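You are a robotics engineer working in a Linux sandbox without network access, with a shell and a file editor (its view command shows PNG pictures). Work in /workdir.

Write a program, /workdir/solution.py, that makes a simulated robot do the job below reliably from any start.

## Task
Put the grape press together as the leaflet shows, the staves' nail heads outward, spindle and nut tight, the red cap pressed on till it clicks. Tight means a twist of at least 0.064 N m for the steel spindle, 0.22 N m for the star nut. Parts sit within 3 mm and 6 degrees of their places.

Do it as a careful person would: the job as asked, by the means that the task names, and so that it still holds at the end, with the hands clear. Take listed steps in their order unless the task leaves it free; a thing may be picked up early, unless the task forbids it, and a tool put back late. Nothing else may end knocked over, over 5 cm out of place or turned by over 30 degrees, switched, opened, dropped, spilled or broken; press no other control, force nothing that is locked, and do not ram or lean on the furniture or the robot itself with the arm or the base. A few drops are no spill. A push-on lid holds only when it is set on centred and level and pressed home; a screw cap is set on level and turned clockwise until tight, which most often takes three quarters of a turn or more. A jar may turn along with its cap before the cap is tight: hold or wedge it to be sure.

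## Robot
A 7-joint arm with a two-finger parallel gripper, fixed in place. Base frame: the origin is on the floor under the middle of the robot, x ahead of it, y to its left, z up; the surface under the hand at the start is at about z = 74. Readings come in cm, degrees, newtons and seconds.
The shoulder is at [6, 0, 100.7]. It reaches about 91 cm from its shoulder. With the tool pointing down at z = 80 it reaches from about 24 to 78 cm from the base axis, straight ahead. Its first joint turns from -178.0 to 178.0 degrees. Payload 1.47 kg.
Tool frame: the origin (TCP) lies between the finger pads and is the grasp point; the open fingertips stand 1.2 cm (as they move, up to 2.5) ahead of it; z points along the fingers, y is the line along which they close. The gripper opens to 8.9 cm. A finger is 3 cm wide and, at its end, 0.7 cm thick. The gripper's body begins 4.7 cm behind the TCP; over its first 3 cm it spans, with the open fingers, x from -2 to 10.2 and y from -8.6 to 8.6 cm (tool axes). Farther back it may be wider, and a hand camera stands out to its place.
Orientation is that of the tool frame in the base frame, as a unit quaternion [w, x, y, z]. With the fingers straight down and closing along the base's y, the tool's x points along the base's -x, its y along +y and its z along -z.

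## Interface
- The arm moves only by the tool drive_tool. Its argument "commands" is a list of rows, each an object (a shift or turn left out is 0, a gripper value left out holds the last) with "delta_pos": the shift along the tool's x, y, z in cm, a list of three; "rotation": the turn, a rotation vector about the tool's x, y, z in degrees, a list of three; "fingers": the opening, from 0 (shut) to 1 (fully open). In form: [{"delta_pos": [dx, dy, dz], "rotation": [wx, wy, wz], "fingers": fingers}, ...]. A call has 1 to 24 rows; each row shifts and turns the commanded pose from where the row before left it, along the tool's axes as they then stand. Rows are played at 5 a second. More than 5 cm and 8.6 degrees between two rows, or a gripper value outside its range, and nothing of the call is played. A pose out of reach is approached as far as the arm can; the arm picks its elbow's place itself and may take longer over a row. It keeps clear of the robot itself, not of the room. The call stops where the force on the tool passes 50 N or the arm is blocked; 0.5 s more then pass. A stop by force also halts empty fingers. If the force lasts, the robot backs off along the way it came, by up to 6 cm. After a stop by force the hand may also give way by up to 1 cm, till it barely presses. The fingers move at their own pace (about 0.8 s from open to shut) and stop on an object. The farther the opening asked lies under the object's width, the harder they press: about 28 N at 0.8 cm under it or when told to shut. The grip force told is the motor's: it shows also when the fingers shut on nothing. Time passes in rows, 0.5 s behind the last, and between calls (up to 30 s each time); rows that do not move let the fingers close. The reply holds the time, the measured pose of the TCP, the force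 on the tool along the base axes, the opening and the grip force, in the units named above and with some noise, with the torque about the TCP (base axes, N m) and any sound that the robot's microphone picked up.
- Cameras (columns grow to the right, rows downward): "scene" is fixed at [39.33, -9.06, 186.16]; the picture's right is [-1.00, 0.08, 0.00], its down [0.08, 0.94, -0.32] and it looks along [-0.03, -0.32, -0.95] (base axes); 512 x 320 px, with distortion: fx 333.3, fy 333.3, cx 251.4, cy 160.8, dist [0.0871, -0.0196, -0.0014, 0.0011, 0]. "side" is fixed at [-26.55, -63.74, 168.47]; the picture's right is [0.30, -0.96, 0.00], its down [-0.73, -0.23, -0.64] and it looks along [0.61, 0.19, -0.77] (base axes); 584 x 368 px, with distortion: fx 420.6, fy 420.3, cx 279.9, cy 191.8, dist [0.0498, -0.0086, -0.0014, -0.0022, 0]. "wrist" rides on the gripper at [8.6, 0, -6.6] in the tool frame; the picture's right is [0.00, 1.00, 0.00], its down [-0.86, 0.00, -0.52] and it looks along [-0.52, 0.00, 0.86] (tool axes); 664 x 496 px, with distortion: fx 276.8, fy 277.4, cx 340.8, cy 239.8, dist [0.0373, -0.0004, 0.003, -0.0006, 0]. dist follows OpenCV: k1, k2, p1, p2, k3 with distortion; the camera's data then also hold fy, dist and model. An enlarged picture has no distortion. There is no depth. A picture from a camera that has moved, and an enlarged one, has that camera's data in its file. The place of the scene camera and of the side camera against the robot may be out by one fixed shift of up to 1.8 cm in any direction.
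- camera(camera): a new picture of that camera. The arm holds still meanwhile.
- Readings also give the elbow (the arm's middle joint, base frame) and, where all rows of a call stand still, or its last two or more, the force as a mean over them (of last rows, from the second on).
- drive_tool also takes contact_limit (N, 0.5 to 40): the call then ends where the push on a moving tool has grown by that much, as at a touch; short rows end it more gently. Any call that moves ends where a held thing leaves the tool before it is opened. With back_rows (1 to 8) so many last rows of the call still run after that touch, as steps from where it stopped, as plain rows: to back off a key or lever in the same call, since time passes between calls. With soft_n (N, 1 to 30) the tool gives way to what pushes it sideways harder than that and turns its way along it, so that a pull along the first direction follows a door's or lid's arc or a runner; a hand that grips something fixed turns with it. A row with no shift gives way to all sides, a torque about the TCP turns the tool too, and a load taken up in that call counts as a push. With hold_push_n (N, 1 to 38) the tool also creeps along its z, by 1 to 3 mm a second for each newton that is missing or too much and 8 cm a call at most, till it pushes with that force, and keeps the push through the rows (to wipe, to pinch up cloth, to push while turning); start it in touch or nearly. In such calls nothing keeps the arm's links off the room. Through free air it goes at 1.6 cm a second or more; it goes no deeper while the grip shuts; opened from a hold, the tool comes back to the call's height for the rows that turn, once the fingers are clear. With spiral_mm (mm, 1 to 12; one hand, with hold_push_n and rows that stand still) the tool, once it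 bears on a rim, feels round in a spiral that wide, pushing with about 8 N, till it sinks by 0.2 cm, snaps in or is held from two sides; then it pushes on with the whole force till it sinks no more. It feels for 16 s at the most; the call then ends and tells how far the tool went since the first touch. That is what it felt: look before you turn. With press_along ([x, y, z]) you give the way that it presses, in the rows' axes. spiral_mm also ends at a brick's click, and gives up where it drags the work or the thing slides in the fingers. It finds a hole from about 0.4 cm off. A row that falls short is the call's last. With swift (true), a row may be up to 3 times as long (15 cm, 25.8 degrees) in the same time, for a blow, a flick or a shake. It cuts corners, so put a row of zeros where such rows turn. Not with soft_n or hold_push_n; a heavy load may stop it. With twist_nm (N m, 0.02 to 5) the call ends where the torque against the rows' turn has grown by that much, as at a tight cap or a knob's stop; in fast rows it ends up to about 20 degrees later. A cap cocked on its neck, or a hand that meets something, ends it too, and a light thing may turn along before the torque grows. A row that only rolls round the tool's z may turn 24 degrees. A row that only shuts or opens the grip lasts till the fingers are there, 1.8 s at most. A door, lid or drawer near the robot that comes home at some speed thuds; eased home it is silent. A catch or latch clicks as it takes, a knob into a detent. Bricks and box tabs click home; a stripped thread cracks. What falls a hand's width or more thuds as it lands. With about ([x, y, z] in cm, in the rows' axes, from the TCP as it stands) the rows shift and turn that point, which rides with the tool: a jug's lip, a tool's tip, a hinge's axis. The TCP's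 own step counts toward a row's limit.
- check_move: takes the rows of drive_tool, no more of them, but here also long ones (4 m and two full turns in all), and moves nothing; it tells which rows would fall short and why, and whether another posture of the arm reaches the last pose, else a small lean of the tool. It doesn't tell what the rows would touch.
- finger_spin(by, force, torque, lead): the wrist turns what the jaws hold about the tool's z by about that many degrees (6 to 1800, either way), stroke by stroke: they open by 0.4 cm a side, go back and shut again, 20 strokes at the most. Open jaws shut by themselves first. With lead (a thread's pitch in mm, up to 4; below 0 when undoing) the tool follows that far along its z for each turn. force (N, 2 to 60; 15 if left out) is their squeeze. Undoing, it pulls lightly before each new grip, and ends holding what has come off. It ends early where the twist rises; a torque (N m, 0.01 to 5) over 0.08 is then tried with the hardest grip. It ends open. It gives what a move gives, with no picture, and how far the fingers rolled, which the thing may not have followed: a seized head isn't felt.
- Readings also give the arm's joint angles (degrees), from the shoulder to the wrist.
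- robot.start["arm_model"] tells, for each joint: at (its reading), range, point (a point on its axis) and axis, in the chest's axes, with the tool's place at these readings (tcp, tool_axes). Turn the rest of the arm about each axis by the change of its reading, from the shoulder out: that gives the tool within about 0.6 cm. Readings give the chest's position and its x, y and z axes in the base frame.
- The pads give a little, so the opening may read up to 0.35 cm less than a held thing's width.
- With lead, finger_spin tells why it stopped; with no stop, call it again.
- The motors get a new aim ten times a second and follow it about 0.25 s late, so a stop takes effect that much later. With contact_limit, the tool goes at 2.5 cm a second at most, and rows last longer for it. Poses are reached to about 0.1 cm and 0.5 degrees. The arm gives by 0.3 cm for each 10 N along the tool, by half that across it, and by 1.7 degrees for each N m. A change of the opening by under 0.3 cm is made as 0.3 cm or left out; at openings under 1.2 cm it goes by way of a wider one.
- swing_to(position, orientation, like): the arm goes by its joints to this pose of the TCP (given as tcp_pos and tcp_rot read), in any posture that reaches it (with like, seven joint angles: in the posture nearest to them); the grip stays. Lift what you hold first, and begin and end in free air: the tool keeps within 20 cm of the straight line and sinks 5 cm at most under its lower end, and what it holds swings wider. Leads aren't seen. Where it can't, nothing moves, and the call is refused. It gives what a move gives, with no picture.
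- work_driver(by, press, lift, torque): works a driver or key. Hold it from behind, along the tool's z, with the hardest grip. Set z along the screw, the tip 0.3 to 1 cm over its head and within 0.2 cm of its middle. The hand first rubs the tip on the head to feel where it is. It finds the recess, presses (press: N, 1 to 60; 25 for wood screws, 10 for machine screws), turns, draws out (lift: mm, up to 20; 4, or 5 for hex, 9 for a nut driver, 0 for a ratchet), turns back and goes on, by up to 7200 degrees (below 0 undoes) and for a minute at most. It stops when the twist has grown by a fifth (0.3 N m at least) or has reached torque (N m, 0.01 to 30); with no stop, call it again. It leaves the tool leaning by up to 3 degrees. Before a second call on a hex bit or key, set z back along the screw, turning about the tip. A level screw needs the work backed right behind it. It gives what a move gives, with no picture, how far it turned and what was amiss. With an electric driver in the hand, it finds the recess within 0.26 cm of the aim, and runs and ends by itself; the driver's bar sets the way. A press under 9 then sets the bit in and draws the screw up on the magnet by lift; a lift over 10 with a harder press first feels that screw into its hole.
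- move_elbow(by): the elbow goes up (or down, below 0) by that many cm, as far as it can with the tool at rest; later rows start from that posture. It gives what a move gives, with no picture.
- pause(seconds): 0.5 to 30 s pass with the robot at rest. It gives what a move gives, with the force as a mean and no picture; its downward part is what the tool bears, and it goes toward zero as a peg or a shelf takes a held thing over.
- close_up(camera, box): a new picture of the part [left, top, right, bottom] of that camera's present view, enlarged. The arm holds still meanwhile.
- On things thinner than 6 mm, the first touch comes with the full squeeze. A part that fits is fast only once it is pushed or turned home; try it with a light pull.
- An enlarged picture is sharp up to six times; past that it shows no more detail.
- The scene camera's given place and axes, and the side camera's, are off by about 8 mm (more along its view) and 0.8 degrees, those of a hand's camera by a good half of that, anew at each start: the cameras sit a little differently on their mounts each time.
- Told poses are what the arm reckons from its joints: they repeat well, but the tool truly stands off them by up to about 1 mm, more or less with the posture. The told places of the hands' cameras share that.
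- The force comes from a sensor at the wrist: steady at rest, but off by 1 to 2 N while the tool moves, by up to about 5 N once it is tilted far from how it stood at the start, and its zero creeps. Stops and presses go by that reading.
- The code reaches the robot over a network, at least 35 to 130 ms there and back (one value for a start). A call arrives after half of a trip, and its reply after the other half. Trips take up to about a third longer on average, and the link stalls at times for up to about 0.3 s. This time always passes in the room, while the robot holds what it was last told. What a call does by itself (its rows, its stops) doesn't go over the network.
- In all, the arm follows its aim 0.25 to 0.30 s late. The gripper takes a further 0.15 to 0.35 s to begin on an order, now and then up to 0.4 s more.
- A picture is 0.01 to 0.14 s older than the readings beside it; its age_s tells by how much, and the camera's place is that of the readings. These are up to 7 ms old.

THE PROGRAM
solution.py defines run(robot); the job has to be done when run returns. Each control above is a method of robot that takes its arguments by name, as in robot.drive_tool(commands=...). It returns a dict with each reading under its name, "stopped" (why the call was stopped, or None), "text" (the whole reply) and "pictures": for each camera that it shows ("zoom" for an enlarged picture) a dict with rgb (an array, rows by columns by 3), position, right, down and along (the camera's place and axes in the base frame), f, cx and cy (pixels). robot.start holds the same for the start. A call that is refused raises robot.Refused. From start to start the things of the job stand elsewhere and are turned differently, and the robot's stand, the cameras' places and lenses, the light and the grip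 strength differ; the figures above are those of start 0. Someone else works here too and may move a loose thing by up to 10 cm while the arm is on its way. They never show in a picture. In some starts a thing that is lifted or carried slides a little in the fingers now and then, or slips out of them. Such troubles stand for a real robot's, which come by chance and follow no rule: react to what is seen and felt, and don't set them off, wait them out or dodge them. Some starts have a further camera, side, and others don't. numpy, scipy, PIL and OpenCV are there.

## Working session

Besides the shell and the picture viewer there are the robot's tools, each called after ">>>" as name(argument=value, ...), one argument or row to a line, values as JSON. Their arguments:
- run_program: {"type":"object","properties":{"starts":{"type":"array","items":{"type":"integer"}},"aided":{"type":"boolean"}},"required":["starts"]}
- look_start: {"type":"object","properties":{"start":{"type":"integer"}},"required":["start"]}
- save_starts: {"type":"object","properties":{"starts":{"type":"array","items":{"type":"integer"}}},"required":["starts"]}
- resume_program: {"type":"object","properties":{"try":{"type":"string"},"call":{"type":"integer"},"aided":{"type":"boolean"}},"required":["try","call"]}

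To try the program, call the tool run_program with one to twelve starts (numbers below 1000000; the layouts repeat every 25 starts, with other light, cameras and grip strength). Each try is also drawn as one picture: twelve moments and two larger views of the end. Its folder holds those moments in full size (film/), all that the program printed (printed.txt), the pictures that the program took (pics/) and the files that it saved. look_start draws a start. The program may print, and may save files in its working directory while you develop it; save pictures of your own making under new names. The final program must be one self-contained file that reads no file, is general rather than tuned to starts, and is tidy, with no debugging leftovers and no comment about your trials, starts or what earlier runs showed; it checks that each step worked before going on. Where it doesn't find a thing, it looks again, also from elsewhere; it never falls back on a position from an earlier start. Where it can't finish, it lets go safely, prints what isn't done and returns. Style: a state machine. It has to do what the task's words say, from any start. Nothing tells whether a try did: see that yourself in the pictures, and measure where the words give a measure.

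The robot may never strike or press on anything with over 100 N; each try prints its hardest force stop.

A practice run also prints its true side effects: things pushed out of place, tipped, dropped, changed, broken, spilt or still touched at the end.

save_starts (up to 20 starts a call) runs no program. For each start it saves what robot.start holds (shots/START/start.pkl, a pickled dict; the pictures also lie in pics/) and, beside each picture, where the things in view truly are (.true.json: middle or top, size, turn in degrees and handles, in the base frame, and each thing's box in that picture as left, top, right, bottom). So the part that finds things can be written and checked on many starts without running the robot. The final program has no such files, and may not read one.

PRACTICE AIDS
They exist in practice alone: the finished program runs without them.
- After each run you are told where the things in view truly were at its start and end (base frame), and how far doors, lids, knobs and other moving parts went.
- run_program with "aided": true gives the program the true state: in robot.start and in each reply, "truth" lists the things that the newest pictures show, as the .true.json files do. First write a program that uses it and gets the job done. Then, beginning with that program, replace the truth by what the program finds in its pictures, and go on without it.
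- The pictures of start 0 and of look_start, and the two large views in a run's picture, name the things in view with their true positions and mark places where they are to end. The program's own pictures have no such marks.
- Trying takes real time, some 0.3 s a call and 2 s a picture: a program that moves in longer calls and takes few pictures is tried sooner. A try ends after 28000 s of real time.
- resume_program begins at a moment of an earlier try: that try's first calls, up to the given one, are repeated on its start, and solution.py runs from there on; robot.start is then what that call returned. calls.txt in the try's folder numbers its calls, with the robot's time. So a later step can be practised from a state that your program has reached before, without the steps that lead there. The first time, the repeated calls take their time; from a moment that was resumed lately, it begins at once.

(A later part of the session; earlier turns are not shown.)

```bash
cd /workdir && ls dev && wc -l dev/p*.py && sed -n 1,400p solution.py | sed -n 80,400p
```

```text
build.sh
cases.py
dv.py
e1.py
e10.py
e11.py
e12.py
e13.py
e14.py
e15.py
e16.py
e17.py
e18.py
e19.py
e2.py
e20.py
e21.py
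e22.py
e23.py
e24.py
e25.py
e26.py
e27.py
e3.py
e4.py
e5.py
e6.py
e7.py
e8.py
e9.py
ed.py
endm.py
ev.py
ev2.py
lay.py
lb.py
lg.py
lib0.py
lib1.py
look.sh
m1.py
m2.py
m3.py
m4.py
m5.py
m6.py
m7.py
m8.py
m9.py
mont.py
p0_head.py
p1_mesh.py
p2_parts.py
p3_view.py
p4_search.py
p5_arm.py
p6_world.py
p7_eyes.py
p8_job.py
pv.py
seq.py
sh.py
st.py
t1.py
t10.py
t11.py
t12.py
t13.py
t14.py
t15.py
t16.py
t17.py
t18.py
t19.py
t2.py
t20.py
t21.py
t22.py
t23.py
t24.py
t25.py
t26.py
t27.py
t28.py
t29.py
t3.py
t30.py
t31.py
t32.py
t33.py
t34.py
t35.py
t36.py
t37.py
t38.py
t39.py
t4.py
t40.py
t41.py
t42.py
t43.py
t44.py
t45.py
t46.py
t47.py
t48.py
t49.py
t5.py
t50.py
t51.py
t52.py
t53.py
t54.py
t55.py
t56.py
t57.py
t58.py
t59.py
t6.py
t60.py
t61.py
t62.py
t63.py
t64.py
t65.py
t66.py
t67.py
t68.py
t69.py
t7.py
t70.py
t71.py
t72.py
t73.py
t74.py
t75.py
t76.py
t77.py
t78.py
t8.py
t9.py
z_dev.py
    73 dev/p0_head.py
   111 dev/p1_mesh.py
   221 dev/p2_parts.py
   153 dev/p3_view.py
   317 dev/p4_search.py
   219 dev/p5_arm.py
   375 dev/p6_world.py
   172 dev/p7_eyes.py
   794 dev/p8_job.py
    11 dev/pv.py
  2446 total
    for k in range(len(rings) - (1 if capped else 0)):
        a, b = k * n, (k + 1) % len(rings) * n
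        for i in range(n):
            j = (i + 1) % n
            F += [(a + i, a + j, b + j), (a + i, b + j, b + i)]
    if capped:
        m, last = len(V), len(V) - n
        V = np.vstack([V, V[:n].mean(0), V[last:].mean(0)])
        F += [(m, (i + 1) % n, i) for i in range(n)]
        F += [(m + 1, last + i, last + (i + 1) % n) for i in range(n)]
    return V, np.array(F)


def level(xy, z):
    return np.c_[np.asarray(xy, float), np.full(len(xy), z)]


def circle(r, n, phase=0.0):
    a = np.radians(phase) + np.arange(n) * 2 * np.pi / n
    return r * np.c_[np.cos(a), np.sin(a)]


def rect(x0, x1, y0, y1):
    return np.array([(x0, y0), (x1, y0), (x1, y1), (x0, y1)], float)


def prism(xy, z0, z1):
    return loft([level(xy, z0), level(xy, z1)])


def box(x0, x1, y0, y1, z0, z1):
    return prism(rect(x0, x1, y0, y1), z0, z1)


def lathe(profile, n=36, phase=0.0, hollow=False):
    """A turned solid from (radius, height) pairs: up the outside and, if hollow, down the inside."""
    return loft([level(circle(r, n, phase), z) for r, z in profile], capped=not hollow)


def moved(solid, T):
    return apply(T, solid[0]), solid[1]


class Mesh:
    """Triangles with their edges. The solids in `blank` hide other edges but show none."""

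    def __init__(self, solids, blank=()):
        self.solids, self.blank = solids, blank
        V, F, sharp_faces = [], [], sum(len(f) for _, f in solids)
        for v, f in list(solids) + list(blank):
            F.append(f + sum(len(w) for w in V))
            V.append(v)
        self.V, self.F = np.vstack(V), np.vstack(F)
        A, B, C = self.V[self.F.T]
        self.N = unit(np.cross(B - A, C - A))
        sides = {}
        for k, f in enumerate(self.F[:sharp_faces].tolist()):
            for i in range(3):
                sides.setdefault((min(f[i], f[i - 1]), max(f[i], f[i - 1])), []).append(k)
        self.E = np.array(list(sides), int).reshape(-1, 2)
        self.EF = np.array(list(sides.values()), int).reshape(-1, 2)
        self.crease = (self.N[self.EF[:, 0]] * self.N[self.EF[:, 1]]).sum(1) < 0.85

    def edges(self, eye):
        """The outlines and creases that show from a point."""
        front = ((eye - self.V[self.F[:, 0]]) * self.N).sum(1) > 0
        a, b = front[self.EF.T]
        return self.E[(a != b) | (a & b & self.crease)]

    def hides(self, eye, P, margin=0.06):
        """Which of the points the mesh hides from the eye."""
        A, B, C = self.V[self.F.T] - eye
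        front = (A * self.N).sum(1) < 0
        A, B, C, N = A[front], B[front], C[front], self.N[front]
        reach = np.linalg.norm(P - eye, axis=1)
        D = (P - eye) / reach[:, None]
        hit = (D @ np.cross(A, B).T <= 0) & (D @ np.cross(B, C).T <= 0) & (D @ np.cross(C, A).T <= 0)
        i, k = np.nonzero(hit)
        depth = (A[k] * N[k]).sum(1) / np.minimum((D[i] * N[k]).sum(1), -1e-9)
        hidden = np.zeros(len(P), bool)
        hidden[i[depth < reach[i] - margin]] = True
        return hidden

    def joined(self, others):
        """One mesh of this and others, given as (mesh, pose)."""
        return Mesh(self.solids + [moved(solid, T) for mesh, T in others for solid in mesh.solids], self.blank)

    def centre(self):
        """The middle of the volume."""
        A, B, C = self.V[self.F.T]
        volume = (np.cross(A, B) * C).sum(1)
        return volume @ (A + B + C) / 4 / volume.sum()

    def dots(self, gap=0.4):
        """Points spread over the surface."""
        P = [self.V]
        for a, b, c in self.V[self.F]:
            a, b, c = min((a, b, c), (b, c, a), (c, a, b), key=lambda t: -np.linalg.norm(t[1] - t[2]))
            u, v = np.meshgrid(*(np.linspace(0, 1, int(np.linalg.norm(e) / gap) + 2) for e in (b - a, c - a)))
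            P.append(a + u[u + v <= 1, None] * (b - a) + v[u + v <= 1, None] * (c - a))
        P = np.vstack(P)
        P = P[np.argsort(-P[:, 2], kind="stable")]
        return P[np.unique(np.round(P / (0.75 * gap)), axis=0, return_index=True)[1]]


# ---------------------------------------------------------------- the things of the job

def tip(width):
    """How far the fingertips stand ahead of the TCP at an opening."""
    return np.sqrt(5.5 ** 2 - (width / 2 - 0.9) ** 2) - 2.99


def hand_boxes(width):
    """The hand and wrist as boxes (x0, x1, y0, y1, z0, z1) in the tool frame."""
    w, t = width / 2, tip(width)
    finger = [(1.5, 0.7, t - 0.8, t), (1.5, 1.45, t - 7, t - 0.75), (1.2, 2.4, -7, t - 4.4),
              (1.0, 3.5, -7.5, t - 5.2), (0.9, min(5.3, 8.7 - w), -10, t - 5.85)]
    return np.array([(-x, x, *sorted((s * w, s * (w + u))), z0, z1) for x, u, z0, z1 in finger for s in (-1, 1)] + [
        (-2.1, 3.3, -5.2, 5.2, -16, -4.6), (-2.8, 3.3, -5.2, 5.2, -16, -7), (-5.5, -2, -1.7, 1.7, -11.7, -7.8),
        (7.3, 10.9, -1.4, 1.4, -9.5, -5.8), (3, 9, -1.8, 1.8, -16, -9.7), (-5, 5, -5, 5, -36, -14)])


def hand_mesh(width):
    """What the wrist camera sees of the hand, a little larger than it is."""
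    return Mesh([], [box(*b[:4] + (-0.1, 0.1, -0.03, 0.03), max(b[4], -8), b[5] + 0.1) for b in hand_boxes(width)[:11]])


def pinch(point, closing, width, depths, tilts=range(-180, 180, 10), cost=0.0, asides=(0, -0.9, 0.9)):
    """Grips that close along a level axis of a thing, as (tool pose in its frame, width, cost).

    The point lies on the pads, one of the depths behind the fingertips and one of the asides from
    their middle. At tilt 0 the fingers point down the thing's z; the first depth is the best.
    """
    grips = []
    for side in (0, 180):
        for tilt in tilts:
            for k, depth in enumerate(depths):
                for aside in asides:
                    G = (flat(*point, closing - 90 + side) @ turn(y=tilt) @ DOWN
                         @ shift(aside, 0, depth - tip(width)))
                    grips.append((G, width, cost + abs(tilt) / 40 + 0.5 * k + abs(aside)))
    return grips


def nip(point, width, cost, tilts=range(20, 61, 10)):
    """Slanting grips along x with a corner of the pads, for a thin thing that lies flat."""
    return pinch(point, 0, width, [0.25], [sign * tilt for tilt in tilts for sign in (-1, 1)], cost, (-1.22, 1.22))


def loosened(grips):
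    """The grips turned askew: good enough to move a thing to a better place, though it may turn in the fingers."""
    return [(G @ shift(z=tip(width) - 0.5) @ skew @ shift(z=0.5 - tip(wide)), wide, cost + abs(a) / 20)
            for G, width, cost in grips[::3] for a in (-28, -15, 15, 28)
            for skew, span in ((turn(z=a), 3.0), (turn(x=a), 1.6))
            for wide in [(width + span * np.sin(np.radians(abs(a)))) / np.cos(np.radians(a))] if wide < 8]


class Kind:
    """A sort of thing: its coloured solids, the turns that leave it the same and the grips that hold it.

    It can lie in so many `ways`, and drops into them if it is set down turned by one of the `slants`.
    `nails` are the places of dark nail heads on the face that looks along -y.
    """

    def __init__(self, name, skins, grips=(), fold=1, flips=None, blank=(), ways=1, slants=(), nails=()):
        self.name, self.grips, self.colour, self.slants, self.nails = name, list(grips), skins[-1][0], slants, nails
        self.skins = [(colour, Mesh(solids, blank if colour == self.colour else ())) for colour, solids in skins]
        self.mesh = Mesh([solid for _, solids in skins for solid in solids], blank)
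        self.dots, self.centre = self.mesh.dots(), self.mesh.centre()
        self.bounds = np.c_[self.mesh.V.min(0), self.mesh.V.max(0)].reshape(1, 6)
        self.radius = np.linalg.norm(self.mesh.V - self.centre, axis=1).max()
        self.round = fold == 0
        self.same = [turn(z=a) for a in np.arange(0, 360, 360 / (fold or 18))]
        if flips is not None:
            self.same += [S @ shift(z=flips) @ turn(x=180) for S in self.same]
        self.rests = [self.resting(np.array([0, 0, -1.0]))] if ways == 1 else self.find_rests()[:ways]

    def resting(self, down):
        """The pose on the level z = 0, its middle over the origin, with that direction down."""
        axis = np.cross(down, (0, 0, -1))
        angle = np.degrees(np.arccos(np.clip(-down[2], -1, 1)))
        T = turn(*(unit(axis) * angle)) if np.linalg.norm(axis) > 1e-6 else turn(x=angle)
        return shift(*-apply(T, self.centre)[:2], -apply(T, self.mesh.V)[:, 2].min()) @ T

    def find_rests(self):
        """The different ways in which it can lie on a level, upright first and then the lowest."""
        planes = ConvexHull(self.mesh.V).equations
        normals, heights = planes[:, :3], -(planes[:, :3] @ self.centre + planes[:, 3])
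        feet = self.centre + normals * heights[:, None]
        steady = (feet @ normals.T + planes[:, 3]).max(1) < 1e-5
        downs = []
        for n in normals[steady][np.argsort(normals[steady, 2])]:
            if all(max(n @ S[:3, :3] @ d for S in self.same) < 0.97 for d in downs):
                downs.append(n)
        rests = [self.resting(n) for n in downs]
        return rests[:1] + sorted(rests[1:], key=lambda T: apply(T, self.centre)[2])

    def settled(self, T, level):
        """The resting pose on a level that is most like a pose."""
        rest = max((R @ S for R in self.rests for S in self.same), key=lambda R: R[2, :3] @ T[2, :3])
        return flat(*apply(T, self.centre)[:2], level, yaw_of(T @ inv(rest))) @ rest

    def slanted(self, T):
        """The poses on the table from which it drops into a resting pose there."""
        poses = [T @ shift(*self.centre) @ S @ shift(*-self.centre) for S in self.slants]
        return [shift(z=TABLE - apply(U, self.mesh.V)[:, 2].min()) @ U for U in poses]

    def offset(self, T, goal):
        """How far a pose is from a goal, in cm and degrees, and the like goal that is nearest."""
        if self.round:
            likes = [goal @ S @ turn(z=yaw_of(inv(goal @ S) @ T)) for S in self.same[::18]]
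        else:
            likes = [goal @ S for S in self.same]
        angles = [np.linalg.norm(rotvec(inv(G) @ T)) for G in likes]
        G = likes[int(np.argmin(angles))]
        return np.linalg.norm(apply(T, self.centre) - apply(G, self.centre)), min(angles), G


def around(solid, count, phase=0.0):
    return [moved(solid, turn(z=phase + 360 * k / count)) for k in range(count)]


def tube(outer, inner, z0, z1, n=36, phase=0.0):
    return lathe([(outer, z0), (outer, z1), (inner, z1), (inner, z0)], n, phase, hollow=True)


def stave_solid(foot=0.0):
    sections = [(foot, 1.39, -0.55), (7.2, 1.39, -0.55), (7.22, 1.39, -0.25), (8.5, 1.39, -0.25), (8.8, 1.21, 0.0)]
    return loft([level(rect(-x, x, y, 0.55), z) for z, x, y in sections])


def pan_kind():
    def ten_sided(profile):
        return lathe([(a / np.cos(np.pi / 10), z) for a, z in profile], 10, hollow=True)

    def wedge(inset, z):
        return level([(5.4, inset - 0.244), (6.565, inset - 0.623), (6.565, 0.623 - inset), (5.4, 0.244 - inset)], z)

    lug, hole = rect(8.5, 11.75, -1.3, 1.3), rect(9.85, 11.15, -0.65, 0.65)
    red = [tube(9.19, 8.665, 6.3, 8.18, 24, 7.5), tube(8.6, 0.53, 6.4, 7.0, 24, 7.5),
           ten_sided([(5.19, 6.9), (5.19, 8.44), (5.04, 8.6), (4.77, 8.6), (4.77, 6.9)]),
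           ten_sided([(6.74, 6.9), (6.74, 8.6), (6.52, 8.6), (6.37, 8.44), (6.37, 6.9)]),
           loft([level(lug, 4.1), level(lug, 6.05), level(hole, 6.05), level(hole, 4.1)], capped=False),
           *around(loft([wedge(0, 6.9), wedge(0, 8.44), wedge(0.15, 8.6)]), 10)]
    base = [box(-9.93, 19.74, -9.76, 9.76, 0, 1.0), moved(tube(2.75, 2.41, 0.95, 1.68, 32), shift(15.97)),
            *around(moved(lathe([(0.5, 1.5), (0.5, 2.1)], 12), shift(10.97)), 4, 45)]
    legs = [*around(loft([level(rect(8.8, 10.4, -0.95, 0.95), 1.2), level(rect(6.3, 8.5, -0.95, 0.95), 6.4)]), 4, 45),
            *around(box(8.8, 12.0, -0.95, 0.95, 0.98, 1.5), 4, 45)]
    grips = [grip for a in (-90, -54, 54, 90)
             for grip in pinch((*circle(5.755, 1, a)[0], 8.1), a, 1.97, [0.4], (0,), abs(a) / 100, (0,))]
    return Kind("pan", [("wood", base), ("red", red)], grips, blank=legs)


def rack_kind(slots):
    """The rack, with staves in the given slots."""
    return Kind("rack", [("wood", [box(-5.5, 5.5, -17, 12, 0, 2.05)] + [moved(stave_solid(1.2), S) for S in slots])])


def board_kind():
    rays = circle(1, 40)[:21]
    rim, notch = (np.maximum(P, (-9, 0.15)) for P in (5.07 * rays, 1.255 * rays / np.abs(rays).max(1, keepdims=True)))
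    half = loft([np.array([(*a, 0), (*a, 1.13), (*b, 1.13), (*b, 0)]) for a, b in zip(notch, rim)])
    solids = [half, box(-1.98, 1.98, 1.6, 3.0, 1.11, 7.98)]
    grips = pinch((0, 2.3, 7.2), 0, 3.96, [0.8]) + pinch((0, 2.3, 7.2), 90, 1.4, [0.8], cost=0.6)
    grips += pinch((0, 2.3, 5.5), 0, 3.96, [0.6], cost=2)
    edges = [turn(z=a) @ shift(y=4.45) for a in (0, -35, 35, -65, 65)] + [flat(x, 0.8, 0, 180) for x in (-3.2, 3.2)]
    grips += [(edge @ shift(z=0.565) @ turn(x=-90) @ G, width, cost) for edge in edges
              for G, width, cost in pinch((0, 0, 0), 90, 1.13, [0.6], range(-40, 41, 10), 3.5, (0,))]
    return Kind("pressing board", [("oak", solids)], grips, ways=3, slants=(turn(x=-20), turn(x=20)))


def spout_kind():
    peg = loft([level(rect(-r, r, -r, r), z) for r, z in ((0.42, -1.75), (0.6, -1.55), (0.6, 0.05))])
    solids = [box(-1, 4.6, -1.25, 1.25, 0, 0.29), peg, *around(box(-2.8, 2.8, 1.01, 1.25, 0.28, 1.46), 2)]
    solids[2:] = [moved(wall, shift(1.8)) for wall in solids[2:]]
    grips = (pinch((3.1, 0, 0.75), 90, 2.5, [0.7, 0.35], cost=0.2) + pinch((1.9, 0, 0.75), 90, 2.5, [0.7, 0.35])
             + pinch((1.8, 0, 0.5), 0, 5.6, [0.6, 0.25, -0.1], cost=1.5)
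             + pinch((0.3, 0, 0.75), 90, 2.5, [0.6], cost=1.0)
             + [(shift(2.9, side * 0.9, 0.73) @ turn(x=-side * 90) @ G, width, cost)
                for side in (-1, 1) for G, width, cost in pinch((0, 0, 0), 90, 1.46, [0.5], range(-40, 41, 10), 2.5)])
    return Kind("spout", [("grey", solids)], grips, ways=6, slants=(turn(y=-23),))


SLOTS = [flat(x, y, 0.8) for y in (-10, -5, 0, 5, 10) for x in (-2.5, 2.5)]
PAN = pan_kind()
RACK = rack_kind([])
STAND = Kind("stand", [("wood", [lathe([(3.0, 0), (3.0, 1.63)]), lathe([(1.2, 1.6), (1.2, 4.53)], 24)])], fold=0)
LEAFLET = Kind("leaflet", [("paper", [
    loft([level(rect(x, x + 8, 15.5 * u - 0.5, 22 - 5 * u), 27.5 * u) for u in np.linspace(0, 1, 5)])
    for x in range(-24, 24, 8)])])
SPINDLE = Kind("spindle", [("grey", [lathe([(0.42, 0), (0.5, 0.1), (0.5, 1.0), (0.6, 1.02), (0.6, 10.05)], 20),
                                     lathe([(0.59, 10.0), (0.59, 15.05), (0.48, 15.2)], 20)])],
               pinch((0, 0, 12.2), 0, 1.2, [1.5], (0,)) + pinch((0, 0, 13.6), 0, 1.2, [1.0], cost=1.0)
               + [grip for z in (9.5, 7.0, 12.0, 4.5, 2.5) for cost in [2.5 + abs(z - 9) / 4]
                  for grip in pinch((0, 0, z), 0, 1.2, [0.4, 0.25], (-100, -90, -80, 80, 90, 100), cost)
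                  + nip((0, 0, z), 1.2, cost + 0.5, (*range(20, 71, 10), *range(110, 161, 10)))], fold=0, ways=2)
GRID = Kind("drain grid", [("white", [lathe([(4.7, 0), (4.7, 1.6)], 48), tube(1.1, 0.65, 1.55, 3.4, 24)])],
            pinch((0, 0, 2.8), 0, 2.2, [0.55, 0.3], range(-180, 180, 6)), fold=0, ways=3)
STAVE = Kind("stave", [("oak", [stave_solid()])],
             pinch((0, 0.15, 8.0), 90, 0.8, [0.45]) + pinch((0, 0.05, 7.7), 0, 2.78, [0.7, 0.35], cost=2.0)
             + nip((0, 0, 6.6), 2.78, 2.5) + nip((0, 0.15, 7.7), 2.78, 2.6) + nip((0, -0.05, 7.5), 2.78, 2.6)
             + [grip for z in (6.0, 4.0, 1.1) for grip in pinch((0, 0, z), 0, 2.78, [0.5], cost=4.2 - z / 4)]
             + [grip for z in (5.8, 4.4, 3.0, 1.5) for cost in [1.5 + abs(z - 4.4) / 3]
                for grip in pinch((0, 0, z), 0, 2.78, [0.33], (-90, 90), cost)
                + nip((0, 0, z), 2.78, cost + 1, (*range(30, 81, 10), 105, 120))]
             + [grip for z in (6.0, 1.0) for grip in pinch((0, 0, z), 90, 1.1, [0.7], cost=4.2 - z / 4)],
             ways=5, nails=[(0, -0.56, 2.85), (0, -0.56, 5.88)])
HOOP = Kind("hoop", [("black", [tube(6.7, 6.4, 0, 1.38, 48), *around(box(6.5, 9.36, -0.49, 0.49, 0.1, 1.28), 2)])],
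            pinch((8.4, 0, 0.7), 90, 1.0, [0.45, 0.2], range(-40, 41, 10)), fold=2, flips=1.38)
BOARD = board_kind()
PLATE = Kind("thrust plate",
             [("red", [lathe([(2.79, 0), (2.79, 1.0), (0.78, 1.0), (0.66, 0.88), (0.66, 0)], 40, hollow=True)])],
             pinch((0, 0, 0.6), 0, 5.55, [0.42, 0.15], range(-50, 51, 10)), fold=0, flips=1.0)
NUT = Kind("star nut", [("black", [tube(1.39, 0.64, 0, 2.0, 32), *around(box(1, 2.63, -0.49, 0.49, 0.65, 1.87), 4)])],
           pinch((0, 0, 1.25), 0, 5.4, [0.7, 0.35])
           + pinch((0, 0, 1.0), 0, 5.4, [0.35], (-140, -130, 130, 140)), fold=4, ways=4)
CAP = Kind("cap", [("red", [lathe([(1.09, 0), (1.09, 1.39), (0.7, 1.8)], 32)])],
           pinch((0, 0, 0.85), 0, 2.18, [0.55, 0.25])
           + pinch((0, 0, 0.35), 0, 2.18, [0.28], cost=1.5, asides=(-0.6, 0.6)),
           fold=0, ways=3, slants=(turn(x=-13), turn(x=13)))
CUP = Kind("cup", [("blue", [lathe([(2.3, 0), (2.69, 2.43), (2.8, 4.42), (2.47, 4.42), (2.0, 0.3)], hollow=True),
```

View /workdir/runs/050_start341/film.png

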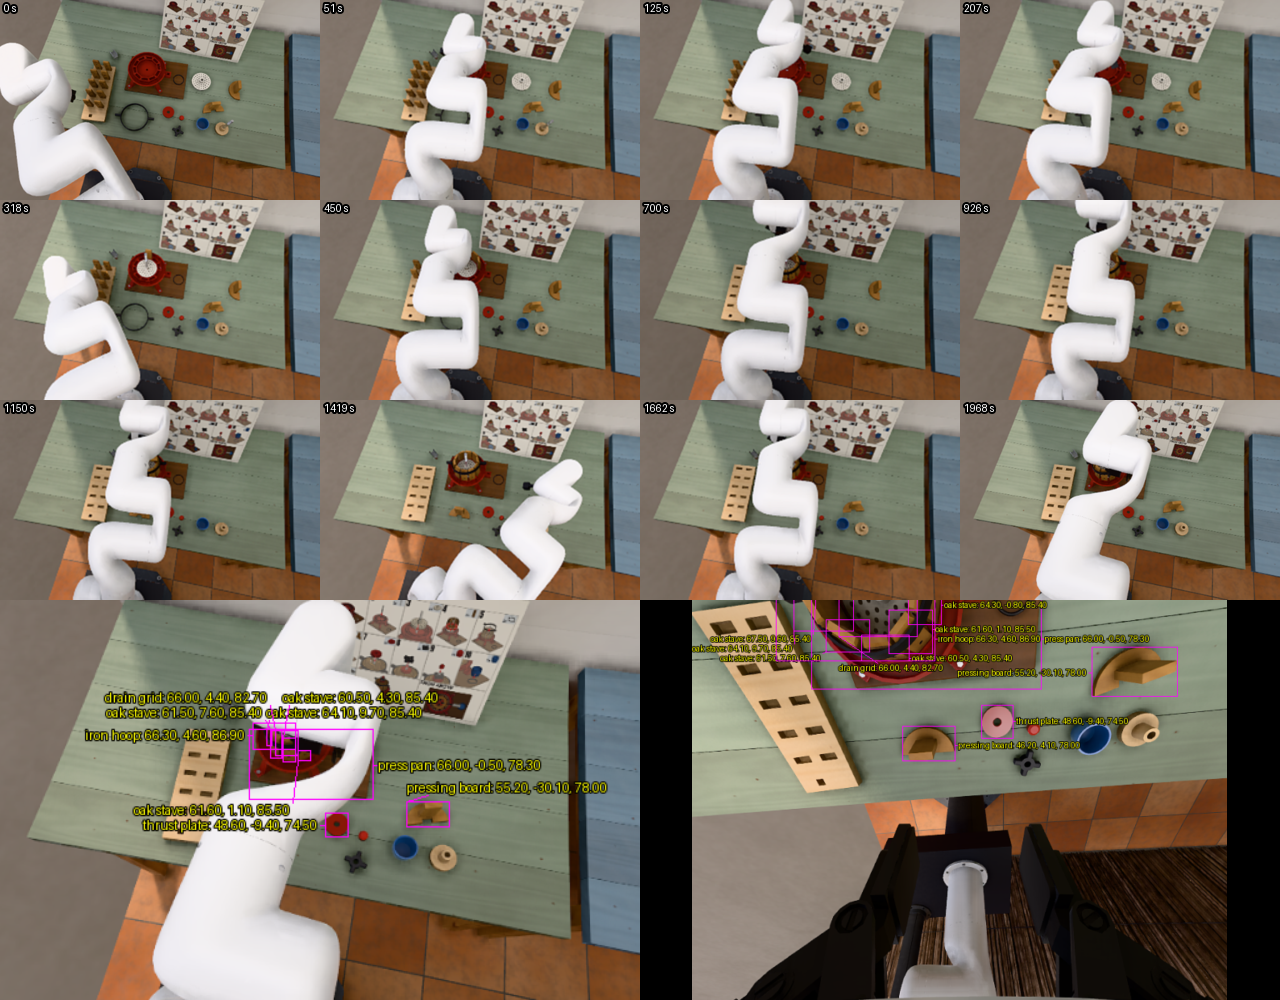

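```bash
cd /workdir/dev && cat p8_job.py | sed -n 1,420p
```

```text
# ---------------------------------------------------------------- the job

TOUCH = 4.0
GIVE = 0.015
EASY_REACH = 61.0
PATIENCE = 8
NUT_TWIST = 0.32
PROBES = np.array([(0, 0), (0, 0), (0.14, 0), (-0.14, 0), (0, 0.14), (0, -0.14), (0.25, 0.1), (-0.25, 0.1)])
STUBBY = (GRID, PLATE, NUT, CAP, SPOUT)
ANGULAR = (STAVE, BOARD, NUT, SPOUT)


def likes(kind, T):
    """The poses in which a thing looks the same; of a round thing on its side, those with a nearly level x axis."""
    if kind.round and 10 < tilt_of(T) < 170:
        level_x = np.degrees(np.arctan2(-T[2, 0], T[2, 1]))
        return [T @ turn(z=level_x + slant) @ S for S in kind.same[::9] for slant in (0, -7, 7, -14, 14)]
    return [T @ S for S in kind.same]


class Seat:
    """Where a kind of thing can go: poses in the frame of a base, or on the table.

    Lowered there, the thing can first touch `mouth` above, and is in once it is less than `play` above.
    The hand may let go up to `drop` above. A fastened thing ends `travel` lower. `swerve` is how far
    the thing keeps along its own x and y, low down and high up, to pass what is in its way.
    """

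    def __init__(self, kind, base, places, mouth, play=0.3, drop=0.0, travel=0.0, swerve=((0, 0), (0, 0)), roll=0.0):
        self.kind, self.base, self.places, self.mouth, self.play = kind, base, places, mouth, play
        self.drop, self.travel, self.swerve, self.roll = drop, travel, swerve, roll

    @property
    def frame(self):
        return np.eye(4) if self.base is None else self.base.pose

    def station(self, world, thing, grips):
        poses = [T for place in self.places for T in likes(self.kind, self.frame @ place)]
        lean = 70 if self.base is not world.pan else 25 if self.kind is SPINDLE else 46
        return Station(world, thing, poses, grips, self.drop, self.roll, lean)

    def holds(self, thing):
        """Whether a thing is in this seat, or on its thread."""
        _, angle, goal = self.kind.offset(thing.pose, self.frame @ self.places[0])
        x, y, z = thing.middle - apply(goal, self.kind.centre)
        askew = tilt_of(thing.pose) if self.travel else angle
        return np.hypot(x, y) < 0.3 and -self.travel - 0.5 < z < 0.3 and askew < 5


def on_table(kind, places):
    """A seat on the bare table, where the first touch is the end of the way."""
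    return Seat(kind, None, places, 0.5, play=2.0)


def leaflet_steps(world):
    """The seats on the press in the leaflet's order; of the staves and the boards, the farther ones first."""
    pan = world.pan

    def far_first(places):
        return sorted(places, key=lambda T: -world.chain.distance(pan.pose @ T @ shift(y=2)))

    return [Seat(SPINDLE, pan, [shift(z=6.95)], 0.1, travel=0.9, roll=-90),
            Seat(GRID, pan, [shift(z=7.0)], 14.25, drop=3.0),
            *(Seat(STAVE, pan, [T], 1.6, drop=1.15)
              for T in far_first([turn(z=18 + 36 * k) @ flat(5.78, 0, 7.0, 90) for k in range(10)])),
            Seat(HOOP, pan, [shift(z=14.2)], 1.6),
            *(Seat(BOARD, pan, [T], 7.2, play=1.1, swerve=((0, 0.12), (0, -0.3)))
              for T in far_first([flat(0, 0, 8.6, 0), flat(0, 0, 8.6, 180)])),
            Seat(PLATE, pan, [shift(z=16.6)], 4.65),
            Seat(NUT, pan, [shift(z=18.63)], 2.62, travel=1.03, roll=-90),
            Seat(CAP, pan, [shift(z=20.37)], 0.88, travel=0.12),
            Seat(CUP, pan, [shift(15.97, 0, 1.08)], 0.6),
            Seat(SPOUT, pan, [shift(10.5, 0, 6.25)], 1.55, swerve=((0, 0), (0.6, 0)))]


class Job:
    """The state machine. Each state is a method that returns the next state, or None at the end."""

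    def __init__(self, robot):
        self.arm = Arm(robot)
        self.world = World(self.arm.chain)
        self.eyes = Eyes(self.arm, self.world)
        scene = robot.start["pictures"]["scene"]
        eye, along = np.array(scene["position"]), np.array(scene["along"])
        self.bearing = self.arm.chain.polar(shift(*eye + along * (TABLE - eye[2]) / along[2]) @ DOWN)[0]
        self.front = self.arm.chain.from_polar(self.bearing, 46, TABLE)[:3, 3]
        self.views, self.steps, self.done, self.amiss, self.restart = [], None, [], [], self.survey
        self.thing = self.seat = self.origin = self.plan = self.place = self.lost = self.examined = None
        self.above, self.aside, self.free_force = 0.0, np.zeros(2), np.zeros(3)
        self.setbacks = self.tries = self.moves = 0

    def run(self):
        state = self.survey
        while state:
            try:
                state = state()
            except (Trouble, self.arm.robot.Refused) as trouble:
                state = self.troubled(state, trouble)

    # ---- getting to know the table

    def survey(self):
        """Finds the press and the leaflet."""
        arm, world = self.arm, self.world
        arm.line(shift(z=max(TABLE + 38 - arm.aim[2, 3], 0)) @ arm.aim)
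        arm.roll(-arm.joints[6])
        arm.raise_elbow()
        self.views = self.eyes.overview(self.bearing, ROUND_FAR + (ROUND_WIDE if self.setbacks else ()))
        world.outline = table_outline(self.views)
        pan = None if world.outline is None else self.eyes.search(world.pan, self.views)
        if pan is None:
            raise Trouble("the press is not to be seen")
        world.pan.put(flat(*pan[:2, 3], TABLE, yaw_of(pan)))
        world.leaflet.put(find_leaflet(self.views, world.pan.pose, self.bearing))
        return self.calibrate

    def calibrate(self):
        """Measures how the camera sits on the hand, by looking at the pan from all sides."""
        arm, world = self.arm, self.world
        bearing, distance = arm.chain.polar(world.pan.pose @ DOWN)[:2]
        for back, height, lean, roll in ((3, 26.5, 0, 100), (5, 20, 12, 0), (3, 26.5, 0, -100)):
            self.eyes.travel(arm.chain.from_polar(bearing, min(distance, 60) - back, TABLE + height, lean, 0, roll))
            self.views.append(self.eyes.look())
        self.align()
        return self.gauge if distance < 73 else self.identify

    def align(self):
        measured = calibrate(self.views, self.world.pan.pose)
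        if measured is None:
            raise Trouble("the pictures of the pan do not agree")
        self.arm.mount = measured[0]
        self.world.pan.put(measured[1])
        for view in self.views:
            view.cam = view.tool @ self.arm.mount

    def gauge(self):
        """Touches the pan's floor lightly with the shut fingers, to learn how high the hand truly stands."""
        arm = self.arm
        bearing, distance = arm.chain.polar(self.world.pan.pose @ DOWN)[:2]
        nearer = np.clip(distance - 68, 0, 2.5)
        floor = arm.chain.from_polar(bearing, distance - nearer, TABLE + 7.0 + tip(0), 0, 0, -90)
        arm.fingers(0)
        self.eyes.travel(shift(z=3) @ floor)
        touched = arm.line(shift(z=0.8) @ floor, step=0.5, contact_limit=TOUCH) or arm.line(
            shift(z=-1.2) @ floor, step=0.17, contact_limit=TOUCH)
        arm.line(shift(z=-0.2) @ arm.aim)
        excess = arm.tool[2, 3] - floor[2, 3]
        if not touched or abs(excess) > 0.8:
            raise Trouble("the pan's floor is not felt where it is seen")
        arm.excess += excess
        arm.line(shift(z=4) @ floor, step=1.5)
        arm.settle()
        arm.fingers(FULL_OPENING)
        arm.line(arm.chain.from_polar(bearing, min(distance, 60) - 3, TABLE + 26.5, 0, 0, -90))
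        for view in self.views:
            view.tool = shift(z=-excess) @ view.tool
        self.align()
        return self.identify

    def identify(self):
        """Finds the rack, the stand and the loose parts, the large ones first."""
        world, eyes = self.world, self.eyes
        self.views = [classify(view, eyes.tone) for view in self.views[:-3]] + eyes.overview(self.bearing, ROUND_NEAR)
        world.outline = table_outline(self.views)
        world.leaflet.put(find_leaflet(self.views, world.pan.pose, self.bearing))
        for thing in [world.rack, *world.large, world.stand, *world.small]:
            thing.put(eyes.search(thing, self.views, None if thing.kind is SPOUT else 1))
            if thing is world.rack and thing.local is not None:
                for stave, slot in zip(world.staves, SLOTS):
                    stave.put(thing.pose @ slot, thing)
            if thing is world.stand and thing.local is not None:
                world.spindle.put(thing.pose @ shift(z=0.8), thing)
        if world.rack.local is None or world.stand.local is None:
            raise Trouble("the rack or the spindle's stand is not to be seen")
        self.steps, self.restart, self.setbacks = leaflet_steps(world), self.choose, 0
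        return self.choose

    # ---- what to do next

    def choose(self):
        """Decides whether to go on, and with what."""
        if len(self.done) == len(self.steps):
            return self.review
        self.moves += 1
        if self.moves > 8 * PATIENCE or self.setbacks > PATIENCE:
            return self.let_go
        if self.lost:
            self.thing, self.lost.hint = self.lost, self.lost.middle
            return self.find
        return self.next_step if self.done else self.arrange

    def arrange(self):
        """Sees to it that all parts are known, the press is in easy reach and nothing will be shut in behind it."""
        world = self.world
        self.thing = next((thing for thing in world.parts if thing.local is None and thing.failures < 2), None)
        if self.thing:
            return self.find
        if world.chain.distance(world.pan.pose) > EASY_REACH + 2.5:
            return self.make_room
        self.thing = self.shut_in()
        return self.put_aside(self.front) if self.thing else self.next_step

    def next_step(self):
        """Picks the leaflet's next seat and a thing for it."""
        self.seat = self.steps[len(self.done)]
        spare = [thing for thing in self.world.parts if thing.kind is self.seat.kind and thing not in self.done]
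        self.thing = thing = min(spare, key=self.turn_of)
        if thing.local is None:
            return self.find
        return self.examine if thing.doubtful else self.resume if self.seat.holds(thing) else self.prepare

    def turn_of(self, thing):
        """Orders like parts: one that is lost or lies on the press, then those with least trouble, strays first."""
        world = self.world
        if thing.local is None:
            return thing.failures > 1, thing.failures, False, 0
        on_press = np.linalg.norm((thing.middle - world.pan.pose[:3, 3])[:2]) < 9 and thing.middle[2] > TABLE + 6
        return not on_press, thing.failures, thing.base is not None, world.chain.distance(thing.pose)

    def shut_in(self):
        """A loose part behind the press that the hand could no longer get at when its turn comes, or None."""
        world = self.world
        bearing, distance = world.chain.polar(world.pan.pose @ DOWN)[:2]
        for thing in world.known(world.pan, world.leaflet, world.rack, world.stand):
            way, far = world.chain.polar(shift(*thing.middle) @ DOWN)[:2]
            if thing.base is None and thing.failures < 3 and far > distance and abs(way - bearing) < 22:
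                earlier = list(takewhile(lambda seat: seat.kind is not thing.kind, self.steps))
                built_in = [part for part in world.parts if any(part.kind is seat.kind for seat in earlier)]
                press = [apply(seat.frame @ shift(z=1) @ seat.places[0], seat.kind.dots) for seat in earlier]
                station = Station(world, thing, likes(thing.kind, thing.pose), thing.kind.grips)
                station.points = summits(np.vstack([world.dots(thing, *built_in), *press]))
                if not any(station.best(g) for g in range(len(station.grips))):
                    return thing
        return None

    def resume(self):
        """Goes on with a thing that is already in its seat."""
        seat, thing = self.seat, self.thing
        goal = seat.frame @ seat.places[0]
        self.place = seat.places[0] @ turn(z=yaw_of(inv(goal) @ thing.pose) if thing.kind is NUT else 0)
        sunk = max(goal[2, 3] - thing.pose[2, 3], 0) if seat.travel else 0.0
        thing.put(shift(z=-sunk) @ seat.frame @ self.place, seat.base)
        return self.fasten if seat.travel else self.check

    def make_room(self):
        """The press stands too far off: plans to slide it nearer, and first puts aside what is in its way."""
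        world, pan = self.world, self.world.pan.pose
        toward = flat(0, 0, 0, yaw_of(inv(pan)) + world.chain.polar(pan @ DOWN)[0] + 180)
        board, options = rect(-9.93, 19.74, -9.76, 9.76), []
        for aside in range(-40, 41, 10):
            ends = [shift(*apply(toward @ turn(z=aside), (length, 0, 0))) for length in np.arange(1, 16, 0.25)]
            end = next((T for T in ends if world.chain.distance(pan @ T) < EASY_REACH), ends[-1])
            hulls = [cv2.convexHull(np.float32(np.vstack([board, board + T[:2, 3]]))) for T in (np.eye(4), end)]

            def blocks(thing):
                P = summits(apply(inv(pan) @ thing.pose, thing.kind.dots), 0.8)[:, :2]
                now, then = (np.array([-cv2.pointPolygonTest(hull, p, True) for p in P.tolist()]) for hull in hulls)
                return (then < np.minimum(now - 0.1, 0.6 if thing is world.rack else 1.5)).any()

            blocking = [thing for thing in world.known(world.pan) if thing.base is None and blocks(thing)]
            if all(thing in world.parts for thing in blocking):
                options.append((4 * len(blocking) + np.linalg.norm(end[:2, 3]) + 50 * (end is ends[-1]), end, blocking))
        if not options:
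            raise Trouble("the press is out of reach and hemmed in")
        _, end, blocking = min(options, key=lambda option: option[0])
        if not blocking:
            self.thing, self.seat = world.pan, Seat(PAN, None, [pan @ end], 0)
            return self.prepare
        self.thing = blocking[0]
        swept = [apply(pan @ shift(*end[:3, 3] * u), PAN.dots) for u in (0.5, 1.0, 1.3)]
        return self.put_aside(self.thing.middle, swept)

    def put_aside(self, near, avoid=()):
        """The state that goes on with moving the thing to a free spot near a place."""
        thing = self.thing
        if thing.doubtful:
            return self.examine
        spots = self.world.free_spots(thing, thing.kind.rests[0], near, avoid)
        self.seat = on_table(thing.kind, [T for spot in spots for T in spot])
        return self.prepare

    def find(self):
        """Looks for a thing that is not where it was: near that place first, then over the whole table."""
        world, eyes, thing = self.world, self.eyes, self.thing
        self.arm.fingers(FULL_OPENING)
        for near, stops in ((thing.hint, None), (None, ROUND_FAR + ROUND_NEAR), (None, ROUND_WIDE)):
            if stops or near is not None:
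                views = eyes.overview(self.bearing, stops) if stops else eyes.inspect(near, away=22)
                T = eyes.search(thing, views, None if thing in world.parts else 1, near)
                if T is None and thing in world.parts:
                    search = eyes.searcher(thing, views)
                    T = eyes.make_out(thing, search, eyes.seeds(thing, search, near)[:3])
                if T is not None:
                    thing.put(T)
                    thing.doubtful, self.lost = thing in world.parts, None
                    return self.choose
        thing.barren = []
        raise Trouble(f"the {thing.kind.name} is not to be seen")

    def examine(self):
        """Makes out from near by how a thing lies."""
        eyes, thing, place = self.eyes, self.thing, self.thing.middle
        self.arm.fingers(FULL_OPENING)
        views = eyes.inspect(place, np.array([-80, 0, 80]) + (0, 35, -35)[self.setbacks % 3], 11)
        for base in (self.world.rack, self.world.pan):
            if np.linalg.norm((base.middle - place)[:2]) < 18:
                eyes.follow(base, views)
        if thing.failures:
            eyes.refresh(views, place, thing, *self.done)
        thing.put(eyes.make_out(thing, eyes.searcher(thing, views), [place]))
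        thing.doubtful, self.examined = False, thing
        if thing.local is None:
            thing.lose(place)
        return self.choose

    def prepare(self):
        """Chooses a grip; if none works both at the thing and at its seat, a place to set it down between."""
        world, thing, seat = self.world, self.thing, self.seat
        grips = thing.kind.grips
        if not seat.places:
            raise Trouble("there is no free place on the table")
        source = Station(world, thing, likes(thing.kind, thing.pose), grips)
        self.plan = choose_grip(source, seat.station(world, thing, grips))
        if self.plan is None and thing is not world.pan:
            self.seat, self.plan = self.detour(source)
        if self.plan is None:
            others = any(other.kind is thing.kind and not other.failures
                         for other in world.parts if other not in (thing, *self.done))
            if others or thing is world.pan:
                raise Trouble(f"there is no way to grip the {thing.kind.name} yet")
            return self.drag if thing is self.examined else self.examine
        self.place, self.tries = inv(self.seat.frame) @ self.plan.target, 0
        self.arm.heard.clear()
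        return self.approach

    def stopovers(self):
        """Seats in which the thing could wait: a free slot of the rack, the stand, or a free place on the table."""
        world, thing, kind = self.world, self.thing, self.thing.kind
        if kind is STAVE:
            P = world.points(thing, world.rack)[:, :2]
            free = [S for S in SLOTS if np.linalg.norm(P - (world.rack.pose @ S)[:2, 3], axis=1).min() > 2]
            for S in sorted(free, key=lambda S: world.chain.distance(world.rack.pose @ S)):
                yield Seat(kind, world.rack, [S, S @ turn(z=180)], 1.25, drop=0.85)
        if kind is SPINDLE:
            yield Seat(kind, world.stand, [shift(z=0.8)], 3.75)
        for rest in kind.rests[kind is SPINDLE:]:
            for spot in world.free_spots(thing, rest, self.front):
                for k in range(0, len(spot), 3):
                    yield on_table(kind, spot[k:k + 3])

    def first_leg(self, source, stops, breadth):
        """The easiest stopover, with the plan to get there, of those from which the seat is the fewest moves away."""
        world, thing, kind = self.world, self.thing, self.thing.kind
        goals, reached = [(0.0, self.seat.station(world, thing, kind.grips))], set()
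        while goals and any(source.best(g) for g in range(len(kind.grips))):
            linked, options = [], []
            for stop in [stop for stop in stops if stop not in reached]:
                links = [(cost + link.cost, link) for cost, goal in goals[:breadth]
                         for link in [choose_grip(stops[stop], goal)] if link]
                if links:
                    cost, link = min(links, key=lambda f: f[0])
                    poses = likes(kind, link.source) + kind.slanted(link.source)
                    linked.append((cost, Station(world, thing, poses, kind.grips)))
                    reached.add(stop)
                    plan = choose_grip(source, linked[-1][1])
                    if plan:
                        options.append((cost + plan.cost + 2 * (stop.base is None), stop, plan))
            if options:
                return min(options, key=lambda option: option[0])[1:]
            goals = sorted(linked, key=lambda f: f[0])
        return None

    def detour(self, source):
        """A stopover and the plan to get there: on a sure way to the seat, or else anywhere with a grip askew."""
        world, thing, kind = self.world, self.thing, self.thing.kind
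        stops = {stop: stop.station(world, thing, kind.grips) for stop in self.stopovers()}
        leg = self.first_leg(source, stops, 4) or self.first_leg(source, stops, 12)
        if leg is None and kind in ANGULAR and len(thing.makeshifts) % 2 == 0:
            loose = Station(world, thing, [thing.pose], loosened(kind.grips))
            for stop in [stop for stop in stops if stop.base is None]:
                plan = choose_grip(loose, Station(world, thing, stops[stop].poses, loose.grips, lean=50))
                if plan:
                    thing.makeshifts.append((thing.middle, np.zeros(3)))
                    return stop, plan
        return leg or (self.seat, None)

    def drag(self):
        """No grip fits where the thing lies: draws it into the open with the shut fingertips."""
        arm, thing = self.arm, self.thing
        press, way = len(thing.makeshifts) < 2 * PATIENCE and choose_drag(self.world, thing) or (None, np.zeros(3))
        thing.makeshifts.append((thing.middle, way))
        if press is None:
            thing.lose(thing.middle)
            raise Trouble(f"there is no way to get at the {thing.kind.name}")
        arm.fingers(0)
        self.eyes.travel(shift(z=0.8) @ press @ shift(z=-5))
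        if not arm.line(shift(z=0.8) @ press, step=0.6, contact_limit=TOUCH):
            arm.settle()
            push = float(np.clip(5 + arm.force[2], 1, 10))
            arm.line(shift(z=-0.7) @ press, step=0.17, contact_limit=TOUCH)
            start = arm.tool
            arm.line(start, shift(*way) @ start, step=0.35, contact_limit=15,
                     hold_push_n=push, press_along=(-start[2, :3]).tolist())
            thing.put(shift(*(arm.tool - start)[:2, 3]) @ thing.pose)
            arm.line(shift(z=max(start[2, 3] - arm.tool[2, 3], 0) + 0.8) @ arm.tool, step=1.0)
        arm.line(arm.aim @ shift(z=-5), step=1.5)
        thing.doubtful = True
        return self.choose

    # ---- taking a thing

    def approach(self):
        """Hovers over the thing and makes sure of its pose."""
        arm, world, eyes, thing, plan = self.arm, self.world, self.eyes, self.thing, self.plan
        arm.fingers(plan.opening)
        eyes.travel(world.hover(plan.take, plan.opening))
        views, before = [eyes.look()], thing.pose
        base = thing if thing is world.pan else thing.base
```

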